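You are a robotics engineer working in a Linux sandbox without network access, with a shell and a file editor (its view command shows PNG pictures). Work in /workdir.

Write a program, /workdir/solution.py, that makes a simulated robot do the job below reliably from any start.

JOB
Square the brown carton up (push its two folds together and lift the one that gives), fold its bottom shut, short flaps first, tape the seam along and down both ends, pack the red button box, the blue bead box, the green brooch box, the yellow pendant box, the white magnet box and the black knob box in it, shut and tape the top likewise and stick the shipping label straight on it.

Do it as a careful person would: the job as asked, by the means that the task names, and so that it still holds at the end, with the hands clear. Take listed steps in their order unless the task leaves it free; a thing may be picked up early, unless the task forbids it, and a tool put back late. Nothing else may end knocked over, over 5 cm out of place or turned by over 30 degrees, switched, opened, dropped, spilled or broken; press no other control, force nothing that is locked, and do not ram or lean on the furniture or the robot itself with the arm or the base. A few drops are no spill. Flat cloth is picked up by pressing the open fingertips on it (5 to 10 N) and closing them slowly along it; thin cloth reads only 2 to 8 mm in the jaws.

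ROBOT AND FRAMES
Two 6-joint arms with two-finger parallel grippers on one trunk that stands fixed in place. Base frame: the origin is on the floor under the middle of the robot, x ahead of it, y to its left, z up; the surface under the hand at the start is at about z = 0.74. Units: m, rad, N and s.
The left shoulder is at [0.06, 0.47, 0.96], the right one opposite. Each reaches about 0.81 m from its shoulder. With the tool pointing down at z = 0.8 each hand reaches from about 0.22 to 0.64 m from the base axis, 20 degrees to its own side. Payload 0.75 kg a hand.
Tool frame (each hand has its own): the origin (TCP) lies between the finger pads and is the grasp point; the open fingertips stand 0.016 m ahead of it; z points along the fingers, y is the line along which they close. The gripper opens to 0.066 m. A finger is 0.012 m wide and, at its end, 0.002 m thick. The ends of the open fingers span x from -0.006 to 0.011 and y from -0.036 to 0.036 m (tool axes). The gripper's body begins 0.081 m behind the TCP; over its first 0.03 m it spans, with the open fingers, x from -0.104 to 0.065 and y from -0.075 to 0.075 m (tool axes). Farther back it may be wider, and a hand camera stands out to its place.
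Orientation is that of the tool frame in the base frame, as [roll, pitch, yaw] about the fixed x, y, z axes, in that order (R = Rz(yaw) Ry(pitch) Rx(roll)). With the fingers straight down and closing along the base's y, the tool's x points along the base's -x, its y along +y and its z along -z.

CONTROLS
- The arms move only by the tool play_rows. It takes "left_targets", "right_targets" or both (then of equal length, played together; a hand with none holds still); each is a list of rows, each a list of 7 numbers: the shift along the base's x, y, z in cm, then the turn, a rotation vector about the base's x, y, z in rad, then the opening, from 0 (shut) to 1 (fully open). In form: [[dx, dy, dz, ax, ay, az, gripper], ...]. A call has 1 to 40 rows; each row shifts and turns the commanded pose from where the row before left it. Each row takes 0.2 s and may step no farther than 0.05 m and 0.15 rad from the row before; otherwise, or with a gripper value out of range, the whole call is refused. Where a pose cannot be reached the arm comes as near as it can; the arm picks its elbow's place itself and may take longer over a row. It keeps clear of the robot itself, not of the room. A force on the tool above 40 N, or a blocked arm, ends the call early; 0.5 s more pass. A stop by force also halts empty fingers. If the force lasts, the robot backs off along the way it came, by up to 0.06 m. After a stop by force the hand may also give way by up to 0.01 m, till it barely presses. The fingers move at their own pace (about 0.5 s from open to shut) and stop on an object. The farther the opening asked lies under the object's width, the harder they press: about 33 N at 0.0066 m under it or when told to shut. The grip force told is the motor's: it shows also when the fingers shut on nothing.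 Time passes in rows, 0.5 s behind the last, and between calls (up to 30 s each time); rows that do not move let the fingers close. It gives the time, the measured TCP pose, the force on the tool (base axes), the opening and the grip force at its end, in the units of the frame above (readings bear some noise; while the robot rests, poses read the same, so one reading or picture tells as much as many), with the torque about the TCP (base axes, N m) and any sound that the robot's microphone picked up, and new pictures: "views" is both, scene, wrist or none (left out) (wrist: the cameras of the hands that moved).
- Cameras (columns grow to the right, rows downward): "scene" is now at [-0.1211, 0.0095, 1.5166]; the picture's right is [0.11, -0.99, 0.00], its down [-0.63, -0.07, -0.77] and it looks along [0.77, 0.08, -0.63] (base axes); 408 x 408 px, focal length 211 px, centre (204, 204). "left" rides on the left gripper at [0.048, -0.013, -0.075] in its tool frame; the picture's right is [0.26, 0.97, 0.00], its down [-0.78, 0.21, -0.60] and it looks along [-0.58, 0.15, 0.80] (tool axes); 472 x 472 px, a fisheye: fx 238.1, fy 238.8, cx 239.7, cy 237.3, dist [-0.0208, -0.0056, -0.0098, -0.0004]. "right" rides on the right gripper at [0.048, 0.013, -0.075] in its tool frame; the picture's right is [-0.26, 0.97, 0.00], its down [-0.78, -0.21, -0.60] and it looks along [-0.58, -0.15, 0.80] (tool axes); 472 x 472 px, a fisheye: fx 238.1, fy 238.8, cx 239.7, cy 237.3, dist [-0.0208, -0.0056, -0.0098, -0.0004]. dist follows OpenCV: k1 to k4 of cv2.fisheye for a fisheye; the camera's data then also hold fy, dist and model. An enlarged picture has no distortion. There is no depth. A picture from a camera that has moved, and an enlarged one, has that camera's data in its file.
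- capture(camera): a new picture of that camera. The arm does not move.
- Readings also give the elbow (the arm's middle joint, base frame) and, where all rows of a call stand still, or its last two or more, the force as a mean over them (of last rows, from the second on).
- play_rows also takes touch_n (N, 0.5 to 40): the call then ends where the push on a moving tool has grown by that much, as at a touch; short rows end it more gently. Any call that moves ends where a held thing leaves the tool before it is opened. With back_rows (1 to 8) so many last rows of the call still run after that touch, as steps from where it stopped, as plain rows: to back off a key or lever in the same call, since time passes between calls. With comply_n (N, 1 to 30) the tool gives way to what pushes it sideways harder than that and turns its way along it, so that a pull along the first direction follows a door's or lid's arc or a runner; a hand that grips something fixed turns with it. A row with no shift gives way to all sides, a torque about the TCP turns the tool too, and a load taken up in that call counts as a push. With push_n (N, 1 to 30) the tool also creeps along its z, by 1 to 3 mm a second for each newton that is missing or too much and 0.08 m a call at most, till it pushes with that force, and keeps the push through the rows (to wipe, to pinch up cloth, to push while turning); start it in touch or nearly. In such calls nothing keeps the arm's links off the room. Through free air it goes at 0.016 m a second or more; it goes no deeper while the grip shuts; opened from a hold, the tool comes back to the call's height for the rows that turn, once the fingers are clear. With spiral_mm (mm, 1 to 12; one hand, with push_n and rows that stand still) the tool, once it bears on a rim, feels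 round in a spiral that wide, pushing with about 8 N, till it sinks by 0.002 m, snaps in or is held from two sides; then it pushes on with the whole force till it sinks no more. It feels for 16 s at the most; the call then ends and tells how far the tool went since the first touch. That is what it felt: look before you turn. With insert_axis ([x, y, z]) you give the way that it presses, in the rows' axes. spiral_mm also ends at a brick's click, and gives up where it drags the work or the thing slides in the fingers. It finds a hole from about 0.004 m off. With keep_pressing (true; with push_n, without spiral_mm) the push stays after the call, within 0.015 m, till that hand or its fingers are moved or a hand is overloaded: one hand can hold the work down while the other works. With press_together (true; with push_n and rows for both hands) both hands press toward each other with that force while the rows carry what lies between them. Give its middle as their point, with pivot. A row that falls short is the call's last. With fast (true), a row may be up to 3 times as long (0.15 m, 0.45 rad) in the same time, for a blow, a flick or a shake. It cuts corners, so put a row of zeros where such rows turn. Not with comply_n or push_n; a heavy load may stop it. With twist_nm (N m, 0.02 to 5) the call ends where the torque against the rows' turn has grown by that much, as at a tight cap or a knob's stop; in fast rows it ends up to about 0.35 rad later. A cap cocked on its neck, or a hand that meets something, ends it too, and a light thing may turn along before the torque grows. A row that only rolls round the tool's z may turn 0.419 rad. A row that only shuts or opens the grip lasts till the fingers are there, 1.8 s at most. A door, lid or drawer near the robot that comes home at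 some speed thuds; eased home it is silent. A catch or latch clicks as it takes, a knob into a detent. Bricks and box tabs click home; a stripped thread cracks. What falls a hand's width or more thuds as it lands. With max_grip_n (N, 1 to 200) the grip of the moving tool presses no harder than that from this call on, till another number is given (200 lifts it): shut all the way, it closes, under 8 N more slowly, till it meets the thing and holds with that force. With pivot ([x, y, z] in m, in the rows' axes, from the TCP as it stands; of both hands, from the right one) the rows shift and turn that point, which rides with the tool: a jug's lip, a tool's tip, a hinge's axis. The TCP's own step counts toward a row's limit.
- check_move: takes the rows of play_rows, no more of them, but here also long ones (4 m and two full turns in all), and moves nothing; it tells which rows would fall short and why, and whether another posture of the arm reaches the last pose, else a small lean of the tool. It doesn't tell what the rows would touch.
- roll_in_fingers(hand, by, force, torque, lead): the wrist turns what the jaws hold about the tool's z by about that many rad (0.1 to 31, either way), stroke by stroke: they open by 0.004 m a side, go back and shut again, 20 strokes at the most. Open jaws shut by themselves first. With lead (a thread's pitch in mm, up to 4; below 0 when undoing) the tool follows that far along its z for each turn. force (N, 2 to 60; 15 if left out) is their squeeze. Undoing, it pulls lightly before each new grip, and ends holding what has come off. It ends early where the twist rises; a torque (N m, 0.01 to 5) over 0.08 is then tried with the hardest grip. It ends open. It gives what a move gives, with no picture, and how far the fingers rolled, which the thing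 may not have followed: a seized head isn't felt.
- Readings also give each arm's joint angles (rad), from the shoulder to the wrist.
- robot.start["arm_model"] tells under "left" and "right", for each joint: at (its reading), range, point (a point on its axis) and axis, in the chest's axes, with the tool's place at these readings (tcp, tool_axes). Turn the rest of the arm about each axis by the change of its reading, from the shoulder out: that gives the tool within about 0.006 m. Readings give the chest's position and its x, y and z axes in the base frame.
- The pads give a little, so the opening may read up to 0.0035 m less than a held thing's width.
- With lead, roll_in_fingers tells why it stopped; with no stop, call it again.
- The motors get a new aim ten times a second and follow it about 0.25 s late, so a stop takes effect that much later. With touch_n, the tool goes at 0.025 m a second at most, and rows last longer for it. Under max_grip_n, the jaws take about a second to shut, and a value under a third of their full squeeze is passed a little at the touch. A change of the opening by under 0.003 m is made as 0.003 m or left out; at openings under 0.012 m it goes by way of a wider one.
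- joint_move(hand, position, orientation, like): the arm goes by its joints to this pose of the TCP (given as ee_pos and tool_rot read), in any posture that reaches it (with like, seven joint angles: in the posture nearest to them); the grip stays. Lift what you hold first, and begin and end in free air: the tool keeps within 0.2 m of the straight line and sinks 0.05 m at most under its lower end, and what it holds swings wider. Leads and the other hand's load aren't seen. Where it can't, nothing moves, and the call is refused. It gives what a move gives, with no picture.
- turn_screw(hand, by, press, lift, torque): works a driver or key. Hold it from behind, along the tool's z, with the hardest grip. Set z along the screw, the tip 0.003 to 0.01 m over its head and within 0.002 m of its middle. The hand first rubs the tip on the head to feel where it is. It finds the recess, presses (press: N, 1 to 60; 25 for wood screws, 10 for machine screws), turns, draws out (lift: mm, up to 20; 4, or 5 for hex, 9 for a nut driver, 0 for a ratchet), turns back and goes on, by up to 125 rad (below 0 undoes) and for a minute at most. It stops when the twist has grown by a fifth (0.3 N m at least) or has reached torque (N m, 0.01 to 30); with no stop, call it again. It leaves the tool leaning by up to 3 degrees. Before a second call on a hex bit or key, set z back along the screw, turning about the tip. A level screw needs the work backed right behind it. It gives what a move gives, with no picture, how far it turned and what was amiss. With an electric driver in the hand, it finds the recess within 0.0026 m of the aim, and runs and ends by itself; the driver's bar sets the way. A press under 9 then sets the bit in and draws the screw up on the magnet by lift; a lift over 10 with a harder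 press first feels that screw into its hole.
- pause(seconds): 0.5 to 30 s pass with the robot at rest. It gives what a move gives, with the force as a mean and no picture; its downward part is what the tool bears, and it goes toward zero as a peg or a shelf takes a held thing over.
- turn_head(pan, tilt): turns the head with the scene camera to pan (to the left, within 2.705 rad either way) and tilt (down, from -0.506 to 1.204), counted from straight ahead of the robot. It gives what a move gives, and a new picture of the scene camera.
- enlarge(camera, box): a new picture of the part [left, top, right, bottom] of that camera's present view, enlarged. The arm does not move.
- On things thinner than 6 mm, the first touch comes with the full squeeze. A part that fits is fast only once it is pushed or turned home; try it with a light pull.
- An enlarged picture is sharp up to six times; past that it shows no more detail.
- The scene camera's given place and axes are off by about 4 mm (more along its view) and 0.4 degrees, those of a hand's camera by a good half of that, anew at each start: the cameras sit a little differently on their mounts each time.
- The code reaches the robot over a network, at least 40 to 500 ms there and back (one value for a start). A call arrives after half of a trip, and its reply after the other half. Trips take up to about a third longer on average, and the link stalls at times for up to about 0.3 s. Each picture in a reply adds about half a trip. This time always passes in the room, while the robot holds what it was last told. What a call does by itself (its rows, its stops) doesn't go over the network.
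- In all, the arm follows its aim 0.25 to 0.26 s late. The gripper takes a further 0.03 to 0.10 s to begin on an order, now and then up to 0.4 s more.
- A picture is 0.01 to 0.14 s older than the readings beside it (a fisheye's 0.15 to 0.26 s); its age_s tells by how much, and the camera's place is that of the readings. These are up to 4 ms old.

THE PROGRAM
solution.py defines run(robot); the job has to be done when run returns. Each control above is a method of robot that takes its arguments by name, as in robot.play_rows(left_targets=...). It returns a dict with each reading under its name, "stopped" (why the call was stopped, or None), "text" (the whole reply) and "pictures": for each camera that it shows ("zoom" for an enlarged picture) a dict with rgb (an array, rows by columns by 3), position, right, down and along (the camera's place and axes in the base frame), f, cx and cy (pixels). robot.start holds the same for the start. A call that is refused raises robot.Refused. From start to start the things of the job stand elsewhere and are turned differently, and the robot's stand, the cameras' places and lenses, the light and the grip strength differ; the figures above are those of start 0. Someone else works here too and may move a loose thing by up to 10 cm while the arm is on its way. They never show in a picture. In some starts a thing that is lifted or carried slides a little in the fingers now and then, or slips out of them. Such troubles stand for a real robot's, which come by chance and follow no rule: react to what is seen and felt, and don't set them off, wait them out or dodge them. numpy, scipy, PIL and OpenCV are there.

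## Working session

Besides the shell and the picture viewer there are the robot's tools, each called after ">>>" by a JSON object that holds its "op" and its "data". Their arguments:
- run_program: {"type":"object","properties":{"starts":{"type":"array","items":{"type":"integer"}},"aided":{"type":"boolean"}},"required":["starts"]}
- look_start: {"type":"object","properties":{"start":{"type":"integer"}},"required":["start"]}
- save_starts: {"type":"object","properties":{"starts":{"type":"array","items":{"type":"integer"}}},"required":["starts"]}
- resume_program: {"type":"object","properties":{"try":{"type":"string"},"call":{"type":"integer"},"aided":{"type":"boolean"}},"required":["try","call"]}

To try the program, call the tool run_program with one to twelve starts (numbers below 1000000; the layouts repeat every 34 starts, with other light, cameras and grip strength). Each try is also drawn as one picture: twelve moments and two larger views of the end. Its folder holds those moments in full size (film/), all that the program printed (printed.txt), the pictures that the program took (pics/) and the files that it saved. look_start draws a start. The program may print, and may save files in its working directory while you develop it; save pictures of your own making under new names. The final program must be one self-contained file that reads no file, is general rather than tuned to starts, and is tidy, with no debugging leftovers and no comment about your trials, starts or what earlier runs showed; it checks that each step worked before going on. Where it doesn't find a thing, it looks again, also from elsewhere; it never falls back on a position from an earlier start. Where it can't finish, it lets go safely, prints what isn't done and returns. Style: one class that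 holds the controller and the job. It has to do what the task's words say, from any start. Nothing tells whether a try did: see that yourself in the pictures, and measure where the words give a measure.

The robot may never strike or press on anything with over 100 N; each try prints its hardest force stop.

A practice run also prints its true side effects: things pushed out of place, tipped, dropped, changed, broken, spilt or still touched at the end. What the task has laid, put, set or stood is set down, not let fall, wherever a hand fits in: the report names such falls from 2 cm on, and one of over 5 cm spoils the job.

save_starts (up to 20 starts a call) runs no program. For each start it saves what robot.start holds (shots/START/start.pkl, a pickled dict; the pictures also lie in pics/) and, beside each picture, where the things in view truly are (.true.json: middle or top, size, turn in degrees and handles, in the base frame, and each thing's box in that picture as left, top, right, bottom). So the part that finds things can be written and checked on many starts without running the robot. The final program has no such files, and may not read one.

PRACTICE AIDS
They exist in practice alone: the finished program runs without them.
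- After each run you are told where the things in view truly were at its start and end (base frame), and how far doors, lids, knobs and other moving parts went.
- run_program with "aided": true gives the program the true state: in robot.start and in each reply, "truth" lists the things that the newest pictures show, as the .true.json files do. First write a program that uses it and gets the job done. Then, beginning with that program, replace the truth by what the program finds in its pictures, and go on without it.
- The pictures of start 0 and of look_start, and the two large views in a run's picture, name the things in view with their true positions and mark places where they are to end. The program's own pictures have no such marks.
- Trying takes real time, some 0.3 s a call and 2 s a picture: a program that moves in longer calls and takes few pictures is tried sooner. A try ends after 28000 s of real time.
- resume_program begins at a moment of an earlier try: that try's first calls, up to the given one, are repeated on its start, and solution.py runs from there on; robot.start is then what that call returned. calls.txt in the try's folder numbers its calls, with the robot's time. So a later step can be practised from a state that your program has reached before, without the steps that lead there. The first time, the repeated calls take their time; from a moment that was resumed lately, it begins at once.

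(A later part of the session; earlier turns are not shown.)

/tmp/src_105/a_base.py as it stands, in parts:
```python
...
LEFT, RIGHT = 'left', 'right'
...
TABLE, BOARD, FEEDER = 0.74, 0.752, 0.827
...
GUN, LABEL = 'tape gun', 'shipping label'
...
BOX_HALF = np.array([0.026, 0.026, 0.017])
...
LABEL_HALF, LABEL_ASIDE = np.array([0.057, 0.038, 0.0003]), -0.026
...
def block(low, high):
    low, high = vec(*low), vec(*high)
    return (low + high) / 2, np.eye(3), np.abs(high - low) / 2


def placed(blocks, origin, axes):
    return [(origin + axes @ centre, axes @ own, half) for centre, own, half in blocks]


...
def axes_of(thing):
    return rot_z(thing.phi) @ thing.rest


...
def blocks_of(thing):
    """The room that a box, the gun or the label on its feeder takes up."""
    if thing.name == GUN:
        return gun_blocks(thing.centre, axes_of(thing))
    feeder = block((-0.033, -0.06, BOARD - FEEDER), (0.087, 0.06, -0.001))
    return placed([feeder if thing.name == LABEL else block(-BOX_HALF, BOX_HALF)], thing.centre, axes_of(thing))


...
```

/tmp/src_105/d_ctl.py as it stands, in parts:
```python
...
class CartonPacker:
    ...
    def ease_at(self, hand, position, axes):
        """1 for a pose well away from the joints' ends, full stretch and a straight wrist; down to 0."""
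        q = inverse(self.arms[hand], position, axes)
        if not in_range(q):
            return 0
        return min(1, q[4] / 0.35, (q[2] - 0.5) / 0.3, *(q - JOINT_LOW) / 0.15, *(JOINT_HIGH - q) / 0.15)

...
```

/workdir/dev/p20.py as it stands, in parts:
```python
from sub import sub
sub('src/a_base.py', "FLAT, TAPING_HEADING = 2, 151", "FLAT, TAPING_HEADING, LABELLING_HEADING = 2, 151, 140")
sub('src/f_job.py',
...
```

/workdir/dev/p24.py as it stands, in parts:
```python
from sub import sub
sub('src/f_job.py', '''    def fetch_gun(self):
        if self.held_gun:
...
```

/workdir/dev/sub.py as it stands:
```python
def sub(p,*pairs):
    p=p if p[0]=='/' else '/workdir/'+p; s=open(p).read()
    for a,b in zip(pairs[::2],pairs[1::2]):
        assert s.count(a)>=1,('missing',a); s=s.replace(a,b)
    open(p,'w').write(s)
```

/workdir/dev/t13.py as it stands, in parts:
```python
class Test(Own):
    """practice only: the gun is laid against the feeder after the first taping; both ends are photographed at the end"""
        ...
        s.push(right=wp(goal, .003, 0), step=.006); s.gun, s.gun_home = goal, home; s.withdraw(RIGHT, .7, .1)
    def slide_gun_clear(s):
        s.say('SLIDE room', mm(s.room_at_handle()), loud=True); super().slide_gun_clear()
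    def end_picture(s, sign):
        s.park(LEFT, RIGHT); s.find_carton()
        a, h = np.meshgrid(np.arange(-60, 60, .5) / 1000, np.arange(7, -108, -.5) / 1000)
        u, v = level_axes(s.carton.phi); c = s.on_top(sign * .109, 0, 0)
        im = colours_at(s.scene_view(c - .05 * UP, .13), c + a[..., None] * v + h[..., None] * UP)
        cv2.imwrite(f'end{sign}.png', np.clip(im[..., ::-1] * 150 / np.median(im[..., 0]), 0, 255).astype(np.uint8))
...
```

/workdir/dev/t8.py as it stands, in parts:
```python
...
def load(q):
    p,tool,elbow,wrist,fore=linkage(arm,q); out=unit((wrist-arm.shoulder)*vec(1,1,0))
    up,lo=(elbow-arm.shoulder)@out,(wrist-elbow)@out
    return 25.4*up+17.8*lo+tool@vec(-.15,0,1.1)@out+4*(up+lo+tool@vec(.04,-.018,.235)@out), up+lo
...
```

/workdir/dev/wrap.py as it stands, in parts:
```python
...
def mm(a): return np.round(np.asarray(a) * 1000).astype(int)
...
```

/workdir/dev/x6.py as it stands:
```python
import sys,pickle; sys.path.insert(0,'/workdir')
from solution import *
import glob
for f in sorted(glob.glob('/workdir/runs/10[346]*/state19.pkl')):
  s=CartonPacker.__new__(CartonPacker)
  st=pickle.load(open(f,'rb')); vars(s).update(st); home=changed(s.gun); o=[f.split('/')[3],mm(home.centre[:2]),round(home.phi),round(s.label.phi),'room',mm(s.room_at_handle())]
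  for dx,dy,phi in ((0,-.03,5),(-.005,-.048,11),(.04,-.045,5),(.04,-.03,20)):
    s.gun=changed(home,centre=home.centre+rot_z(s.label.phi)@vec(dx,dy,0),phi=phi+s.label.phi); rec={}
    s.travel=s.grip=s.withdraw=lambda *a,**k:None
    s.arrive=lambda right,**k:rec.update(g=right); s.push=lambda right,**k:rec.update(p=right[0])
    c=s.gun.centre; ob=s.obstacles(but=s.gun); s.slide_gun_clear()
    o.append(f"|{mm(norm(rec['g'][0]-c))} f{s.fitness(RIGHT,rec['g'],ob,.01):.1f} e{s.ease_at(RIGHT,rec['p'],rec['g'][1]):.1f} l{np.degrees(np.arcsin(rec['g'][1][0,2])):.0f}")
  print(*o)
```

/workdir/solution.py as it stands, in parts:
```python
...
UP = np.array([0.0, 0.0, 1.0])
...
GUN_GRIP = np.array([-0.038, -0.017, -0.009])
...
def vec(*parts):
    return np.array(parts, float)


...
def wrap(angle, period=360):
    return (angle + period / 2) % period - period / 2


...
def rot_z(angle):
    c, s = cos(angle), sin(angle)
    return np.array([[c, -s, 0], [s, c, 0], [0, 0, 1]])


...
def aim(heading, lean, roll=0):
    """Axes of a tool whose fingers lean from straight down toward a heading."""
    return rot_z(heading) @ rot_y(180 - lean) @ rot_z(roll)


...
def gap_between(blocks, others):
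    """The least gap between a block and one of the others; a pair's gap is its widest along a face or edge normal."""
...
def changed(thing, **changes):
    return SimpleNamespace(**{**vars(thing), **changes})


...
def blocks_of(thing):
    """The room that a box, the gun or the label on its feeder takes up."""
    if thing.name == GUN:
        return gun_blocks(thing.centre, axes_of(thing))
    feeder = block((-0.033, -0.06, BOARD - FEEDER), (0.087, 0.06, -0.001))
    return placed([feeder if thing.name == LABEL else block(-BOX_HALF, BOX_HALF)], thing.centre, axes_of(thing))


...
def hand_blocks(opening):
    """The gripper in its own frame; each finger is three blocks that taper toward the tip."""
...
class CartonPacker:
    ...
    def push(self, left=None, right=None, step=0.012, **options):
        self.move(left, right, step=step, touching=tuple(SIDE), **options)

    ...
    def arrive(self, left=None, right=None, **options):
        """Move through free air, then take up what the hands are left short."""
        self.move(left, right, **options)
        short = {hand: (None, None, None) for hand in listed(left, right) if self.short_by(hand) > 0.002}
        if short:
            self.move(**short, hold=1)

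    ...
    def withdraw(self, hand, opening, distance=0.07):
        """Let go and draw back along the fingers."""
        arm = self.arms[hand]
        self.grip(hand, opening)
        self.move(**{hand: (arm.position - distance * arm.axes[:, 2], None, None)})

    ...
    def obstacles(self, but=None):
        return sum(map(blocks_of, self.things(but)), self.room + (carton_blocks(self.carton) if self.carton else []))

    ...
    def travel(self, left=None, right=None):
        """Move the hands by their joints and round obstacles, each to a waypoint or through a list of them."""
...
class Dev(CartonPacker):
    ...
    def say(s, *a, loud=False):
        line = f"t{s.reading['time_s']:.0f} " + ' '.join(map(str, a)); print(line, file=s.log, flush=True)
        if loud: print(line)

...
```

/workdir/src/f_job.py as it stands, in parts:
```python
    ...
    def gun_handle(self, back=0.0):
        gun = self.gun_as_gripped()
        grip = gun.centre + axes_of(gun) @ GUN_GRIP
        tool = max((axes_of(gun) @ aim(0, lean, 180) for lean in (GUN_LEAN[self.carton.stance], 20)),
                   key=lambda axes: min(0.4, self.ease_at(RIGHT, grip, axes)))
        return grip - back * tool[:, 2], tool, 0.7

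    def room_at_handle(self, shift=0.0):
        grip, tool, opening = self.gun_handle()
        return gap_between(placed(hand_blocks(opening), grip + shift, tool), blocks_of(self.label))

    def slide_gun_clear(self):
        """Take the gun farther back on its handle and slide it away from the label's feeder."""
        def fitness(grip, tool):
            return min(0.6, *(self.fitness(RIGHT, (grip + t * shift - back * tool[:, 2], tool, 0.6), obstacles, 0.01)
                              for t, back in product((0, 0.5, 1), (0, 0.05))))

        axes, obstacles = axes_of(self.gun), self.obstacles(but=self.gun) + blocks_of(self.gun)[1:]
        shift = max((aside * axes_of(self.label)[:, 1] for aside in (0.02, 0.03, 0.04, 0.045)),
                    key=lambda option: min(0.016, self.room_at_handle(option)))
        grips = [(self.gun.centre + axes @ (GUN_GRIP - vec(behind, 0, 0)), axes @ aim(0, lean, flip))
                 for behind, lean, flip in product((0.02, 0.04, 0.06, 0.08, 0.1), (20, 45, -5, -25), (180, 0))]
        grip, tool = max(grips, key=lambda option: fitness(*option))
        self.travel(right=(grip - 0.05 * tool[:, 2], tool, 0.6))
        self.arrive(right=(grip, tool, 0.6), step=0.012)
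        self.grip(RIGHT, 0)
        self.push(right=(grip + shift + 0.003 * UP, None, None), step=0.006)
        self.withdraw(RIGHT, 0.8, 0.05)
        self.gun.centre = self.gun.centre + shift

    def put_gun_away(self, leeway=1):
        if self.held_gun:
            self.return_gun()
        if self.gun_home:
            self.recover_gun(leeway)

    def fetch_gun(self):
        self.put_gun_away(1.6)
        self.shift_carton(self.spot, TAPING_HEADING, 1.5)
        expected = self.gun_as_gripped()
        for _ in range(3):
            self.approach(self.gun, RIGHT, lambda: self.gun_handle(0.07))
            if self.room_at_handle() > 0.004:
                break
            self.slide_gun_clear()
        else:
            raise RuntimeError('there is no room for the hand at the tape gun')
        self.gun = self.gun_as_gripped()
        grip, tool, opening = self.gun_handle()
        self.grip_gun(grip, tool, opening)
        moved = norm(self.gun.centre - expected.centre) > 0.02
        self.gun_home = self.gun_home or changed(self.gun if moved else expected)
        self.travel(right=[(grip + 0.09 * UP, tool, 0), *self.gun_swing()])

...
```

View /workdir/v.png

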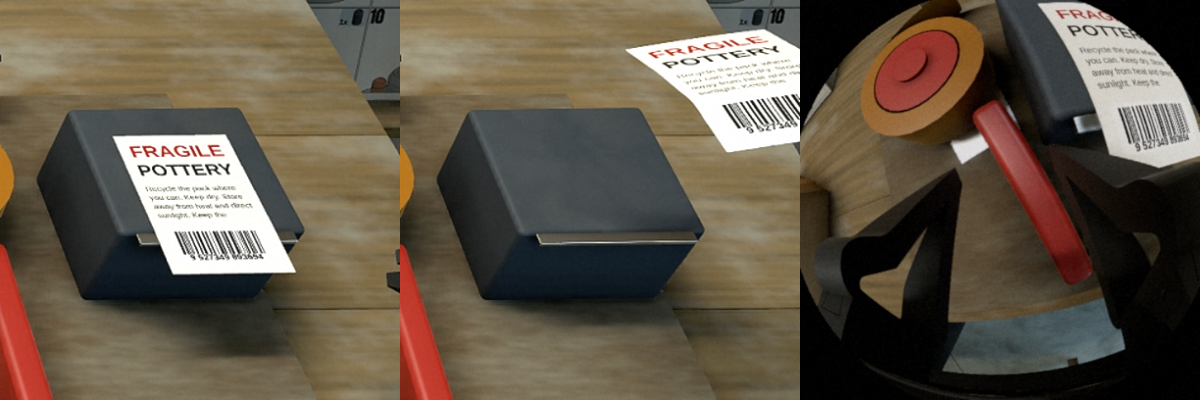

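```bash
cd /workdir/dev && grep -n "blocks_of" ../src/c_vision.py ../src/d_ctl.py | cut -c1-150; cat > p25.py <<'E'
from sub import sub
sub('src/a_base.py', '''    feeder = block((-0.033, -0.06, BOARD - FEEDER), (0.087, 0.06, -0.001))
    return placed([feeder if thing.name == LABEL else block(-BOX_HALF, BOX_HALF)], thing.centre, axes_of(thing))
''', '''    feeder = [block((-0.033, -0.06, BOARD - FEEDER), (0.087, 0.06, -0.001)), block(-LABEL_HALF, LABEL_HALF)]
    return placed(feeder if thing.name == LABEL else [block(-BOX_HALF, BOX_HALF)], thing.centre, axes_of(thing))
''')
sub('src/f_job.py', '''lambda: self.gun_handle(0.07))
            if self.room_at_handle() > 0.004:''', '''lambda: self.gun_handle(0.07 if self.room_at_handle() > 0 else 0.11))
            if self.room_at_handle() > 0.005:''',
'''        grip, tool = max(grips, key=lambda option: fitness(*option))
''', '''        grip, tool = max(grips, key=lambda option: fitness(*option))
        if fitness(grip, tool) <= 0:
            raise RuntimeError('the hand cannot get at the tape gun')
''', 'min(0.6, *(self.fitness', 'min(0.8, *(self.fitness',
"'there is no room for the hand at the tape gun'", "'the tape gun does not come clear of the feeder'")
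E
python3 p25.py; cd ..; python3 - <<'E'
s=open('dev/t13.py').read()
s=s.replace("np.arange(-60, 60, .5) / 1000, np.arange(7, -108, -.5)","np.arange(-60, 60, 1) / 1000, np.arange(7, -108, -1)")
open('dev/t13.py','w').write(s)
E
./mk.sh "LIMIT=7200; TRIES=5" dev/t13.py; python3 dev/x8.py | grep -v "^107\| ok" | awk '{print $1,$2,$(NF-2),$(NF-1)}' | tr '\n' ';'; echo; python3 dev/x6.py | tail -18 | sed 's/.*room/room/' | sed -n '1,5p;10p;12,13p'
```

```text
../src/c_vision.py:233:    core = skin([(centre, axes, half - 0.009) for centre, axes, half in blocks_of(loose(thing.name, 0 * UP))], 0.012)
../src/d_ctl.py:140:        return sum(map(blocks_of, self.things(but)), self.room + (carton_blocks(self.carton) if self.carton else []))
106:243 grip_gun: gap -4;108:214 slide_gun gap -2;108:222 slide_gun gap -3;108:231 slide_gun gap 0;108:232 fetch_gun gap 1;108:243 slide_gun gap -6;
room 16 |100 f1.0 e1.0 l-5 |120 f1.0 e1.0 l-5 |139 f0.4 e0.7 l20 |139 f0.1 e0.3 l19Traceback (most recent call last):
  File "/workdir/dev/x6.py", line 11, in <module>
    c=s.gun.centre; ob=s.obstacles(but=s.gun); s.slide_gun_clear()
                                               ~~~~~~~~~~~~~~~~~^^
  File "/workdir/solution.py", line 1524, in slide_gun_clear
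    raise RuntimeError('the hand cannot get at the tape gun')
RuntimeError: the hand cannot get at the tape gun
```

```bash
cd /workdir && sed -i 's/min(0.016, self.room_at_handle(option))/min(0.014, self.room_at_handle(option))/' src/f_job.py && ./mk.sh "LIMIT=7200; TRIES=5" dev/t13.py && python3 - <<'E'
s=open('dev/x6.py').read()
s=s.replace("; s.slide_gun_clear()\n","\n    try: s.slide_gun_clear()\n    except RuntimeError: o.append('|none'); continue\n").replace("(.04,-.045,5),(.04,-.03,20)","(.02,-.043,11),(.04,-.045,5),(.03,-.03,18)").replace(" e{s.ease_at(RIGHT,rec['p'],rec['g'][1]):.1f}"," r{mm(s.room_at_handle())}")
open('dev/x6.py','w').write(s)
E
python3 dev/x6.py | tail -18 | sed 's/.*room/room/' | sed -n '1,5p;8p;10p;12,14p'; python3 dev/x6.py | sed 's/.*room //' | cut -d' ' -f1 | sort -n | tr '\n' ' '
```

```text
room 16 |100 f1.0 r18 l-5 |120 f1.0 r9 l-5 |139 f1.0 r0 l-5 |139 f0.4 r5 l20 |139 f0.1 r3 l19
room 18 |100 f1.0 r20 l-5 |120 f1.0 r10 l-5 |139 f1.0 r2 l-5 |139 f0.4 r6 l20 |none
room 17 |61 f1.0 r18 l45 |120 f1.0 r9 l-5 |139 f1.0 r-2 l-5 |120 f0.9 r4 l45 |139 f0.4 r-4 l19
room 23 |100 f0.8 r15 l-5 |120 f1.0 r8 l-5 |139 f1.0 r13 l-5 |120 f0.2 r14 l20 |139 f0.5 r11 l18
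room 17 |61 f1.0 r18 l45 |120 f1.0 r10 l-5 |100 f0.9 r-1 l44 |120 f1.0 r5 l45 |139 f0.5 r-2 l19
room 17 |100 f1.0 r14 l-5 |120 f1.0 r15 l-5 |139 f1.0 r9 l-5 |120 f0.2 r8 l20 |139 f0.2 r9 l19
room 17 |80 f1.0 r20 l20 |80 f1.0 r5 l43 |120 f0.8 r0 l43 |120 f1.0 r0 l45 |139 f0.5 r-5 l19
room 17 |61 f1.0 r18 l45 |80 f1.0 r9 l45 |100 f1.0 r-2 l45 |120 f1.0 r5 l45 |139 f0.5 r2 l20
room 17 |100 f1.0 r13 l-5 |120 f1.0 r14 l-5 |139 f1.0 r7 l-5 |139 f0.2 r7 l20 |139 f0.2 r8 l19
room 16 |100 f1.0 r15 l-5 |120 f1.0 r13 l-5 |139 f1.0 r9 l-5 |120 f0.2 r9 l20 |139 f0.3 r10 l19
15 16 16 16 16 16 17 17 17 17 17 17 17 17 17 17 18 23 
```

```bash
cd /workdir && python3 - <<'E'
p='src/f_job.py'; s=open(p).read()
a=s.index('    def room_at_handle'); b=s.index('    def put_gun_away')
s=s[:a]+'''    def room_at_handle(self):
        grip, tool, opening = self.gun_handle()
        return gap_between(placed(hand_blocks(opening), grip, tool), blocks_of(self.label)) > 0.005

    def slide_gun(self, goal):
        """Take the gun farther back on its handle, clear of the label's feeder, and slide it to a goal."""
        def fingers(behind, tool, t, back=0.0, opening=0.6):
            axes = rot_z(self.gun.phi + t * wrap(goal.phi - self.gun.phi))
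            centre = self.gun.centre + t * (goal.centre + 0.003 * UP - self.gun.centre)
            return centre + axes @ (GUN_GRIP - vec(behind, 0, 0) - back * tool[:, 2]), axes @ tool, opening

        def fitness(option):
            return min(0.8, *(self.fitness(RIGHT, fingers(*option, t, back), self.obstacles(but=self.gun), 0.01)
                              for t, back in product(np.linspace(0, 1, 4), (0, 0.05))))

        tools = [aim(0, lean, flip) for lean, flip in product((20, 45, -5), (180, 0))]
        grip = max(product((0.02, 0.04, 0.06, 0.08, 0.1), tools), key=fitness)
        if fitness(grip) <= 0:
            raise RuntimeError('the hand cannot get at the tape gun')
        self.travel(right=fingers(*grip, 0, 0.05))
        self.arrive(right=fingers(*grip, 0), step=0.012)
        self.grip(RIGHT, 0)
        self.push(right=fingers(*grip, 1, opening=0), step=0.006)
        self.gun = changed(goal)
        self.withdraw(RIGHT, 0.8, 0.05)

'''+s[b:]
s=s.replace('''0.07 if self.room_at_handle() > 0 else 0.11))
            if self.room_at_handle() > 0.005:''','''0.07 if self.room_at_handle() else 0.11))
            if self.room_at_handle():''').replace('self.slide_gun_clear()','self.slide_gun(self.gun_home or expected)')
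open(p,'w').write(s)
s=open('dev/t13.py').read()
s=s.replace("def slide_gun_clear(s):","def slide_gun(s, goal):").replace("s.say('SLIDE room', mm(s.room_at_handle()), loud=True); super().slide_gun_clear()","s.say('SLIDE', mm(s.gun.centre), loud=True); super().slide_gun(goal)")
open('dev/t13.py','w').write(s)
s=open('dev/x6.py').read().replace('s.slide_gun_clear()','s.slide_gun(home)').replace(" r{mm(s.room_at_handle())}","")
open('dev/x6.py','w').write(s)
E
./mk.sh "LIMIT=7200; TRIES=5" dev/t13.py; python3 dev/x6.py | sed 's/.*room [0-9]*//' | sed -n '1,4p;8p;12,14p'; python3 dev/x6.py | grep -o none | wc -l
cat > dev/x9.py <<'E'
import sys,pickle,os; sys.path.insert(0,'/workdir'); os.chdir('/tmp')
from solution import *
s=Test.__new__(Test); vars(s).update(pickle.load(open('/workdir/runs/108_start217/state25.pkl','rb')))
e=[e for e in pickle.load(open('/workdir/runs/108_start217/data.pkl','rb')) if e['kind']=='carton'][-1]; v=e['views'][0]; v=changed(v,rgb=cv2.imdecode(v.rgb,1))
s.park=s.find_carton=lambda *a:None; s.scene_view=lambda *a:v; s.end_picture(1); print(cv2.imread('end1.png').shape)
E
python3 dev/x9.py
```

```text
 |100 f1.0 l-5 |120 f1.0 l-5 |139 f1.0 l-5 |139 f0.4 l20 |139 f0.1 l19
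 |100 f1.0 l-5 |120 f1.0 l-5 |139 f1.0 l-5 |120 f0.3 l20 |none
 |61 f1.0 l45 |120 f1.0 l-5 |139 f1.0 l-5 |139 f0.7 l20 |139 f0.4 l19
 |100 f0.8 l-5 |120 f1.0 l-5 |139 f1.0 l-5 |139 f0.2 l20 |139 f0.5 l18
 |100 f1.0 l-5 |120 f1.0 l-5 |139 f1.0 l-5 |120 f0.2 l20 |139 f0.2 l19
 |61 f1.0 l45 |80 f1.0 l45 |100 f1.0 l45 |120 f1.0 l45 |139 f0.5 l20
 |100 f1.0 l-5 |120 f1.0 l-5 |139 f1.0 l-5 |139 f0.2 l20 |139 f0.2 l19
 |100 f1.0 l-5 |120 f1.0 l-5 |139 f1.0 l-5 |120 f0.2 l20 |139 f0.3 l19
1
(115, 120, 3)
```

```bash
cd /workdir && ls && cat mk.sh && cat dev/t13.py && wc -l src/*.py solution.py
```

```text
__pycache__
dev
lv.sh
mk.sh
pics
runs
shots
solution.py
src
start0
stats0.py
v.png
v1.png
#!/bin/bash
# ./mk.sh "LAST=3; RESUME='066_start4'; FIRST=2"   -> dev build ; ./mk.sh final -> real program
cd /workdir
if [ "$1" = final ]; then cat src/*.py > solution.py; else cat src/*.py dev/wrap.py > solution.py; echo "$1" >> solution.py; shift; for f in "$@"; do cat $f >> solution.py; done; fi
python3 -m py_compile solution.py


class Test(Own):
    """practice only: the gun is laid against the feeder after the first taping; both ends are photographed at the end"""
    def steps(s):
        st = super().steps()
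        return st[:4] + [('x', [s.misplace])] + st[4:] + [('look', [s.inspect])]
    def misplace(s):
        if getattr(s, 'done', 0): return
        s.done = 1; home = changed(s.gun); k = int(abs(home.centre[0]) * 1e5) % 3
        dx, dy, phi = ((-.005, -.044, 11), (.02, -.041, 11), (.02, -.03, 15))[k]
        goal = changed(home, centre=home.centre + rot_z(s.label.phi) @ vec(dx, dy, 0), phi=s.label.phi + phi)
        def wp(g, back, o): t = axes_of(g) @ aim(0, -5, 0); return g.centre + axes_of(g) @ (GUN_GRIP - vec(.09, 0, 0)) - back * t[:, 2], t, o
        s.say('MISPLACE', k, mm(home.centre), f'fit {s.fitness(RIGHT, wp(goal, 0, .7), s.obstacles(but=s.gun)):.1f}', loud=True)
        s.approach(s.gun, RIGHT, lambda: s.gun_handle(.07))
        s.travel(right=wp(s.gun, .05, .7)); s.arrive(right=wp(s.gun, 0, .7), step=.012); s.grip(RIGHT, 0)
        s.push(right=wp(goal, .003, 0), step=.006); s.gun, s.gun_home = goal, home; s.withdraw(RIGHT, .7, .1)
    def slide_gun(s, goal):
        s.say('SLIDE', mm(s.gun.centre), loud=True); super().slide_gun(goal)
    def end_picture(s, sign):
        s.park(LEFT, RIGHT); s.find_carton()
        a, h = np.meshgrid(np.arange(-60, 60, 1) / 1000, np.arange(7, -108, -1) / 1000)
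        u, v = level_axes(s.carton.phi); c = s.on_top(sign * .109, 0, 0)
        im = colours_at(s.scene_view(c - .05 * UP, .13), c + a[..., None] * v + h[..., None] * UP)
        cv2.imwrite(f'end{sign}.png', np.clip(im[..., ::-1] * 150 / np.median(im[..., 0]), 0, 255).astype(np.uint8))
    def inspect(s):
        s.end_picture(1); s.shift_carton(vec(0.415, *s.spot[1:]), 40, 2); s.end_picture(-1)
CLASS = 'Test'
   321 src/a_base.py
   155 src/b_calib.py
   315 src/c_vision.py
   256 src/d_ctl.py
   136 src/e_look.py
   909 src/f_job.py
     4 src/z_tail.py
  2311 solution.py
  4407 total
```

```bash
cd /workdir && grep -n "def slide_gun" -A75 src/f_job.py
```

```text
328:    def slide_gun(self, goal):
329-        """Take the gun farther back on its handle, clear of the label's feeder, and slide it to a goal."""
330-        def fingers(behind, tool, t, back=0.0, opening=0.6):
331-            axes = rot_z(self.gun.phi + t * wrap(goal.phi - self.gun.phi))
332-            centre = self.gun.centre + t * (goal.centre + 0.003 * UP - self.gun.centre)
333-            return centre + axes @ (GUN_GRIP - vec(behind, 0, 0) - back * tool[:, 2]), axes @ tool, opening
334-
335-        def fitness(option):
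336-            return min(0.8, *(self.fitness(RIGHT, fingers(*option, t, back), self.obstacles(but=self.gun), 0.01)
337-                              for t, back in product(np.linspace(0, 1, 4), (0, 0.05))))
338-
339-        tools = [aim(0, lean, flip) for lean, flip in product((20, 45, -5), (180, 0))]
340-        grip = max(product((0.02, 0.04, 0.06, 0.08, 0.1), tools), key=fitness)
341-        if fitness(grip) <= 0:
342-            raise RuntimeError('the hand cannot get at the tape gun')
343-        self.travel(right=fingers(*grip, 0, 0.05))
344-        self.arrive(right=fingers(*grip, 0), step=0.012)
345-        self.grip(RIGHT, 0)
346-        self.push(right=fingers(*grip, 1, opening=0), step=0.006)
347-        self.gun = changed(goal)
348-        self.withdraw(RIGHT, 0.8, 0.05)
349-
350-    def put_gun_away(self, leeway=1):
351-        if self.held_gun:
352-            self.return_gun()
353-        if self.gun_home:
354-            self.recover_gun(leeway)
355-
356-    def fetch_gun(self):
357-        self.put_gun_away(1.6)
358-        self.shift_carton(self.spot, TAPING_HEADING, 1.5)
359-        expected = self.gun_as_gripped()
360-        for _ in range(3):
361-            self.approach(self.gun, RIGHT, lambda: self.gun_handle(0.07 if self.room_at_handle() else 0.11))
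362-            if self.room_at_handle():
363-                break
364-            self.slide_gun(self.gun_home or expected)
365-        else:
366-            raise RuntimeError('the tape gun does not come clear of the feeder')
367-        self.gun = self.gun_as_gripped()
368-        grip, tool, opening = self.gun_handle()
369-        self.grip_gun(grip, tool, opening)
370-        moved = norm(self.gun.centre - expected.centre) > 0.02
371-        self.gun_home = self.gun_home or changed(self.gun if moved else expected)
372-        self.travel(right=[(grip + 0.09 * UP, tool, 0), *self.gun_swing()])
373-
374-    def grip_gun(self, position, tool, opening):
375-        self.arrive(right=(position - 0.05 * tool[:, 2], tool, opening))
376-        self.arrive(right=(position, tool, opening), step=0.012)
377-        self.grip(RIGHT, 0)
378-        if not 0.018 < self.width(RIGHT) < 0.034:
379-            raise RuntimeError('the hand missed the handle of the tape gun')
380-        position, tool = self.pose(RIGHT)
381-        self.note_held_gun(SimpleNamespace(origin=(self.gun.centre - position) @ tool, axes=tool.T @ axes_of(self.gun)))
382-
383-    def plan_regrip(self):
384-        """A grip on the fallen gun's handle, and the same with the gun on its board, righted as far as can be."""
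385-        def waypoint(gun, grip):
386-            return gun.centre + axes_of(gun) @ vec(-0.06, GUN_GRIP[1], 0), axes_of(gun) @ grip, 0.8
387-
388-        def fits(gun, grip):
389-            return self.fitness(RIGHT, waypoint(gun, grip), obstacles + blocks_of(gun)[1:]) > 0.5
390-
391-        obstacles, home = self.obstacles(but=self.gun), self.gun_home
392-        grips = [rot_x(side) @ aim(0, lean, flip)
393-                 for lean, side, flip in product((35, 15, 55, -5, -25), range(0, 360, 90), (180, 0))]
394-        grips = [grip for grip in grips if fits(self.gun, grip)]
395-        for roll, turn in product((0, 35, -35, 105, -105, 180), (0, 30, -30, 60, -60, 150, -150, 180)):
396-            goal = resting(changed(home, centre=home.centre + vec(-0.025, 0.01, 0), phi=home.phi + turn,
397-                                   rest=rot_x(roll)), BOARD)
398-            if gap_between(blocks_of(goal), obstacles) > 0.01:
399-                for grip in (grip for grip in grips if fits(goal, grip)):
400-                    return waypoint(self.gun, grip), waypoint(goal, grip), goal
401-        return None
402-
403-    def recover_gun(self, leeway):
```

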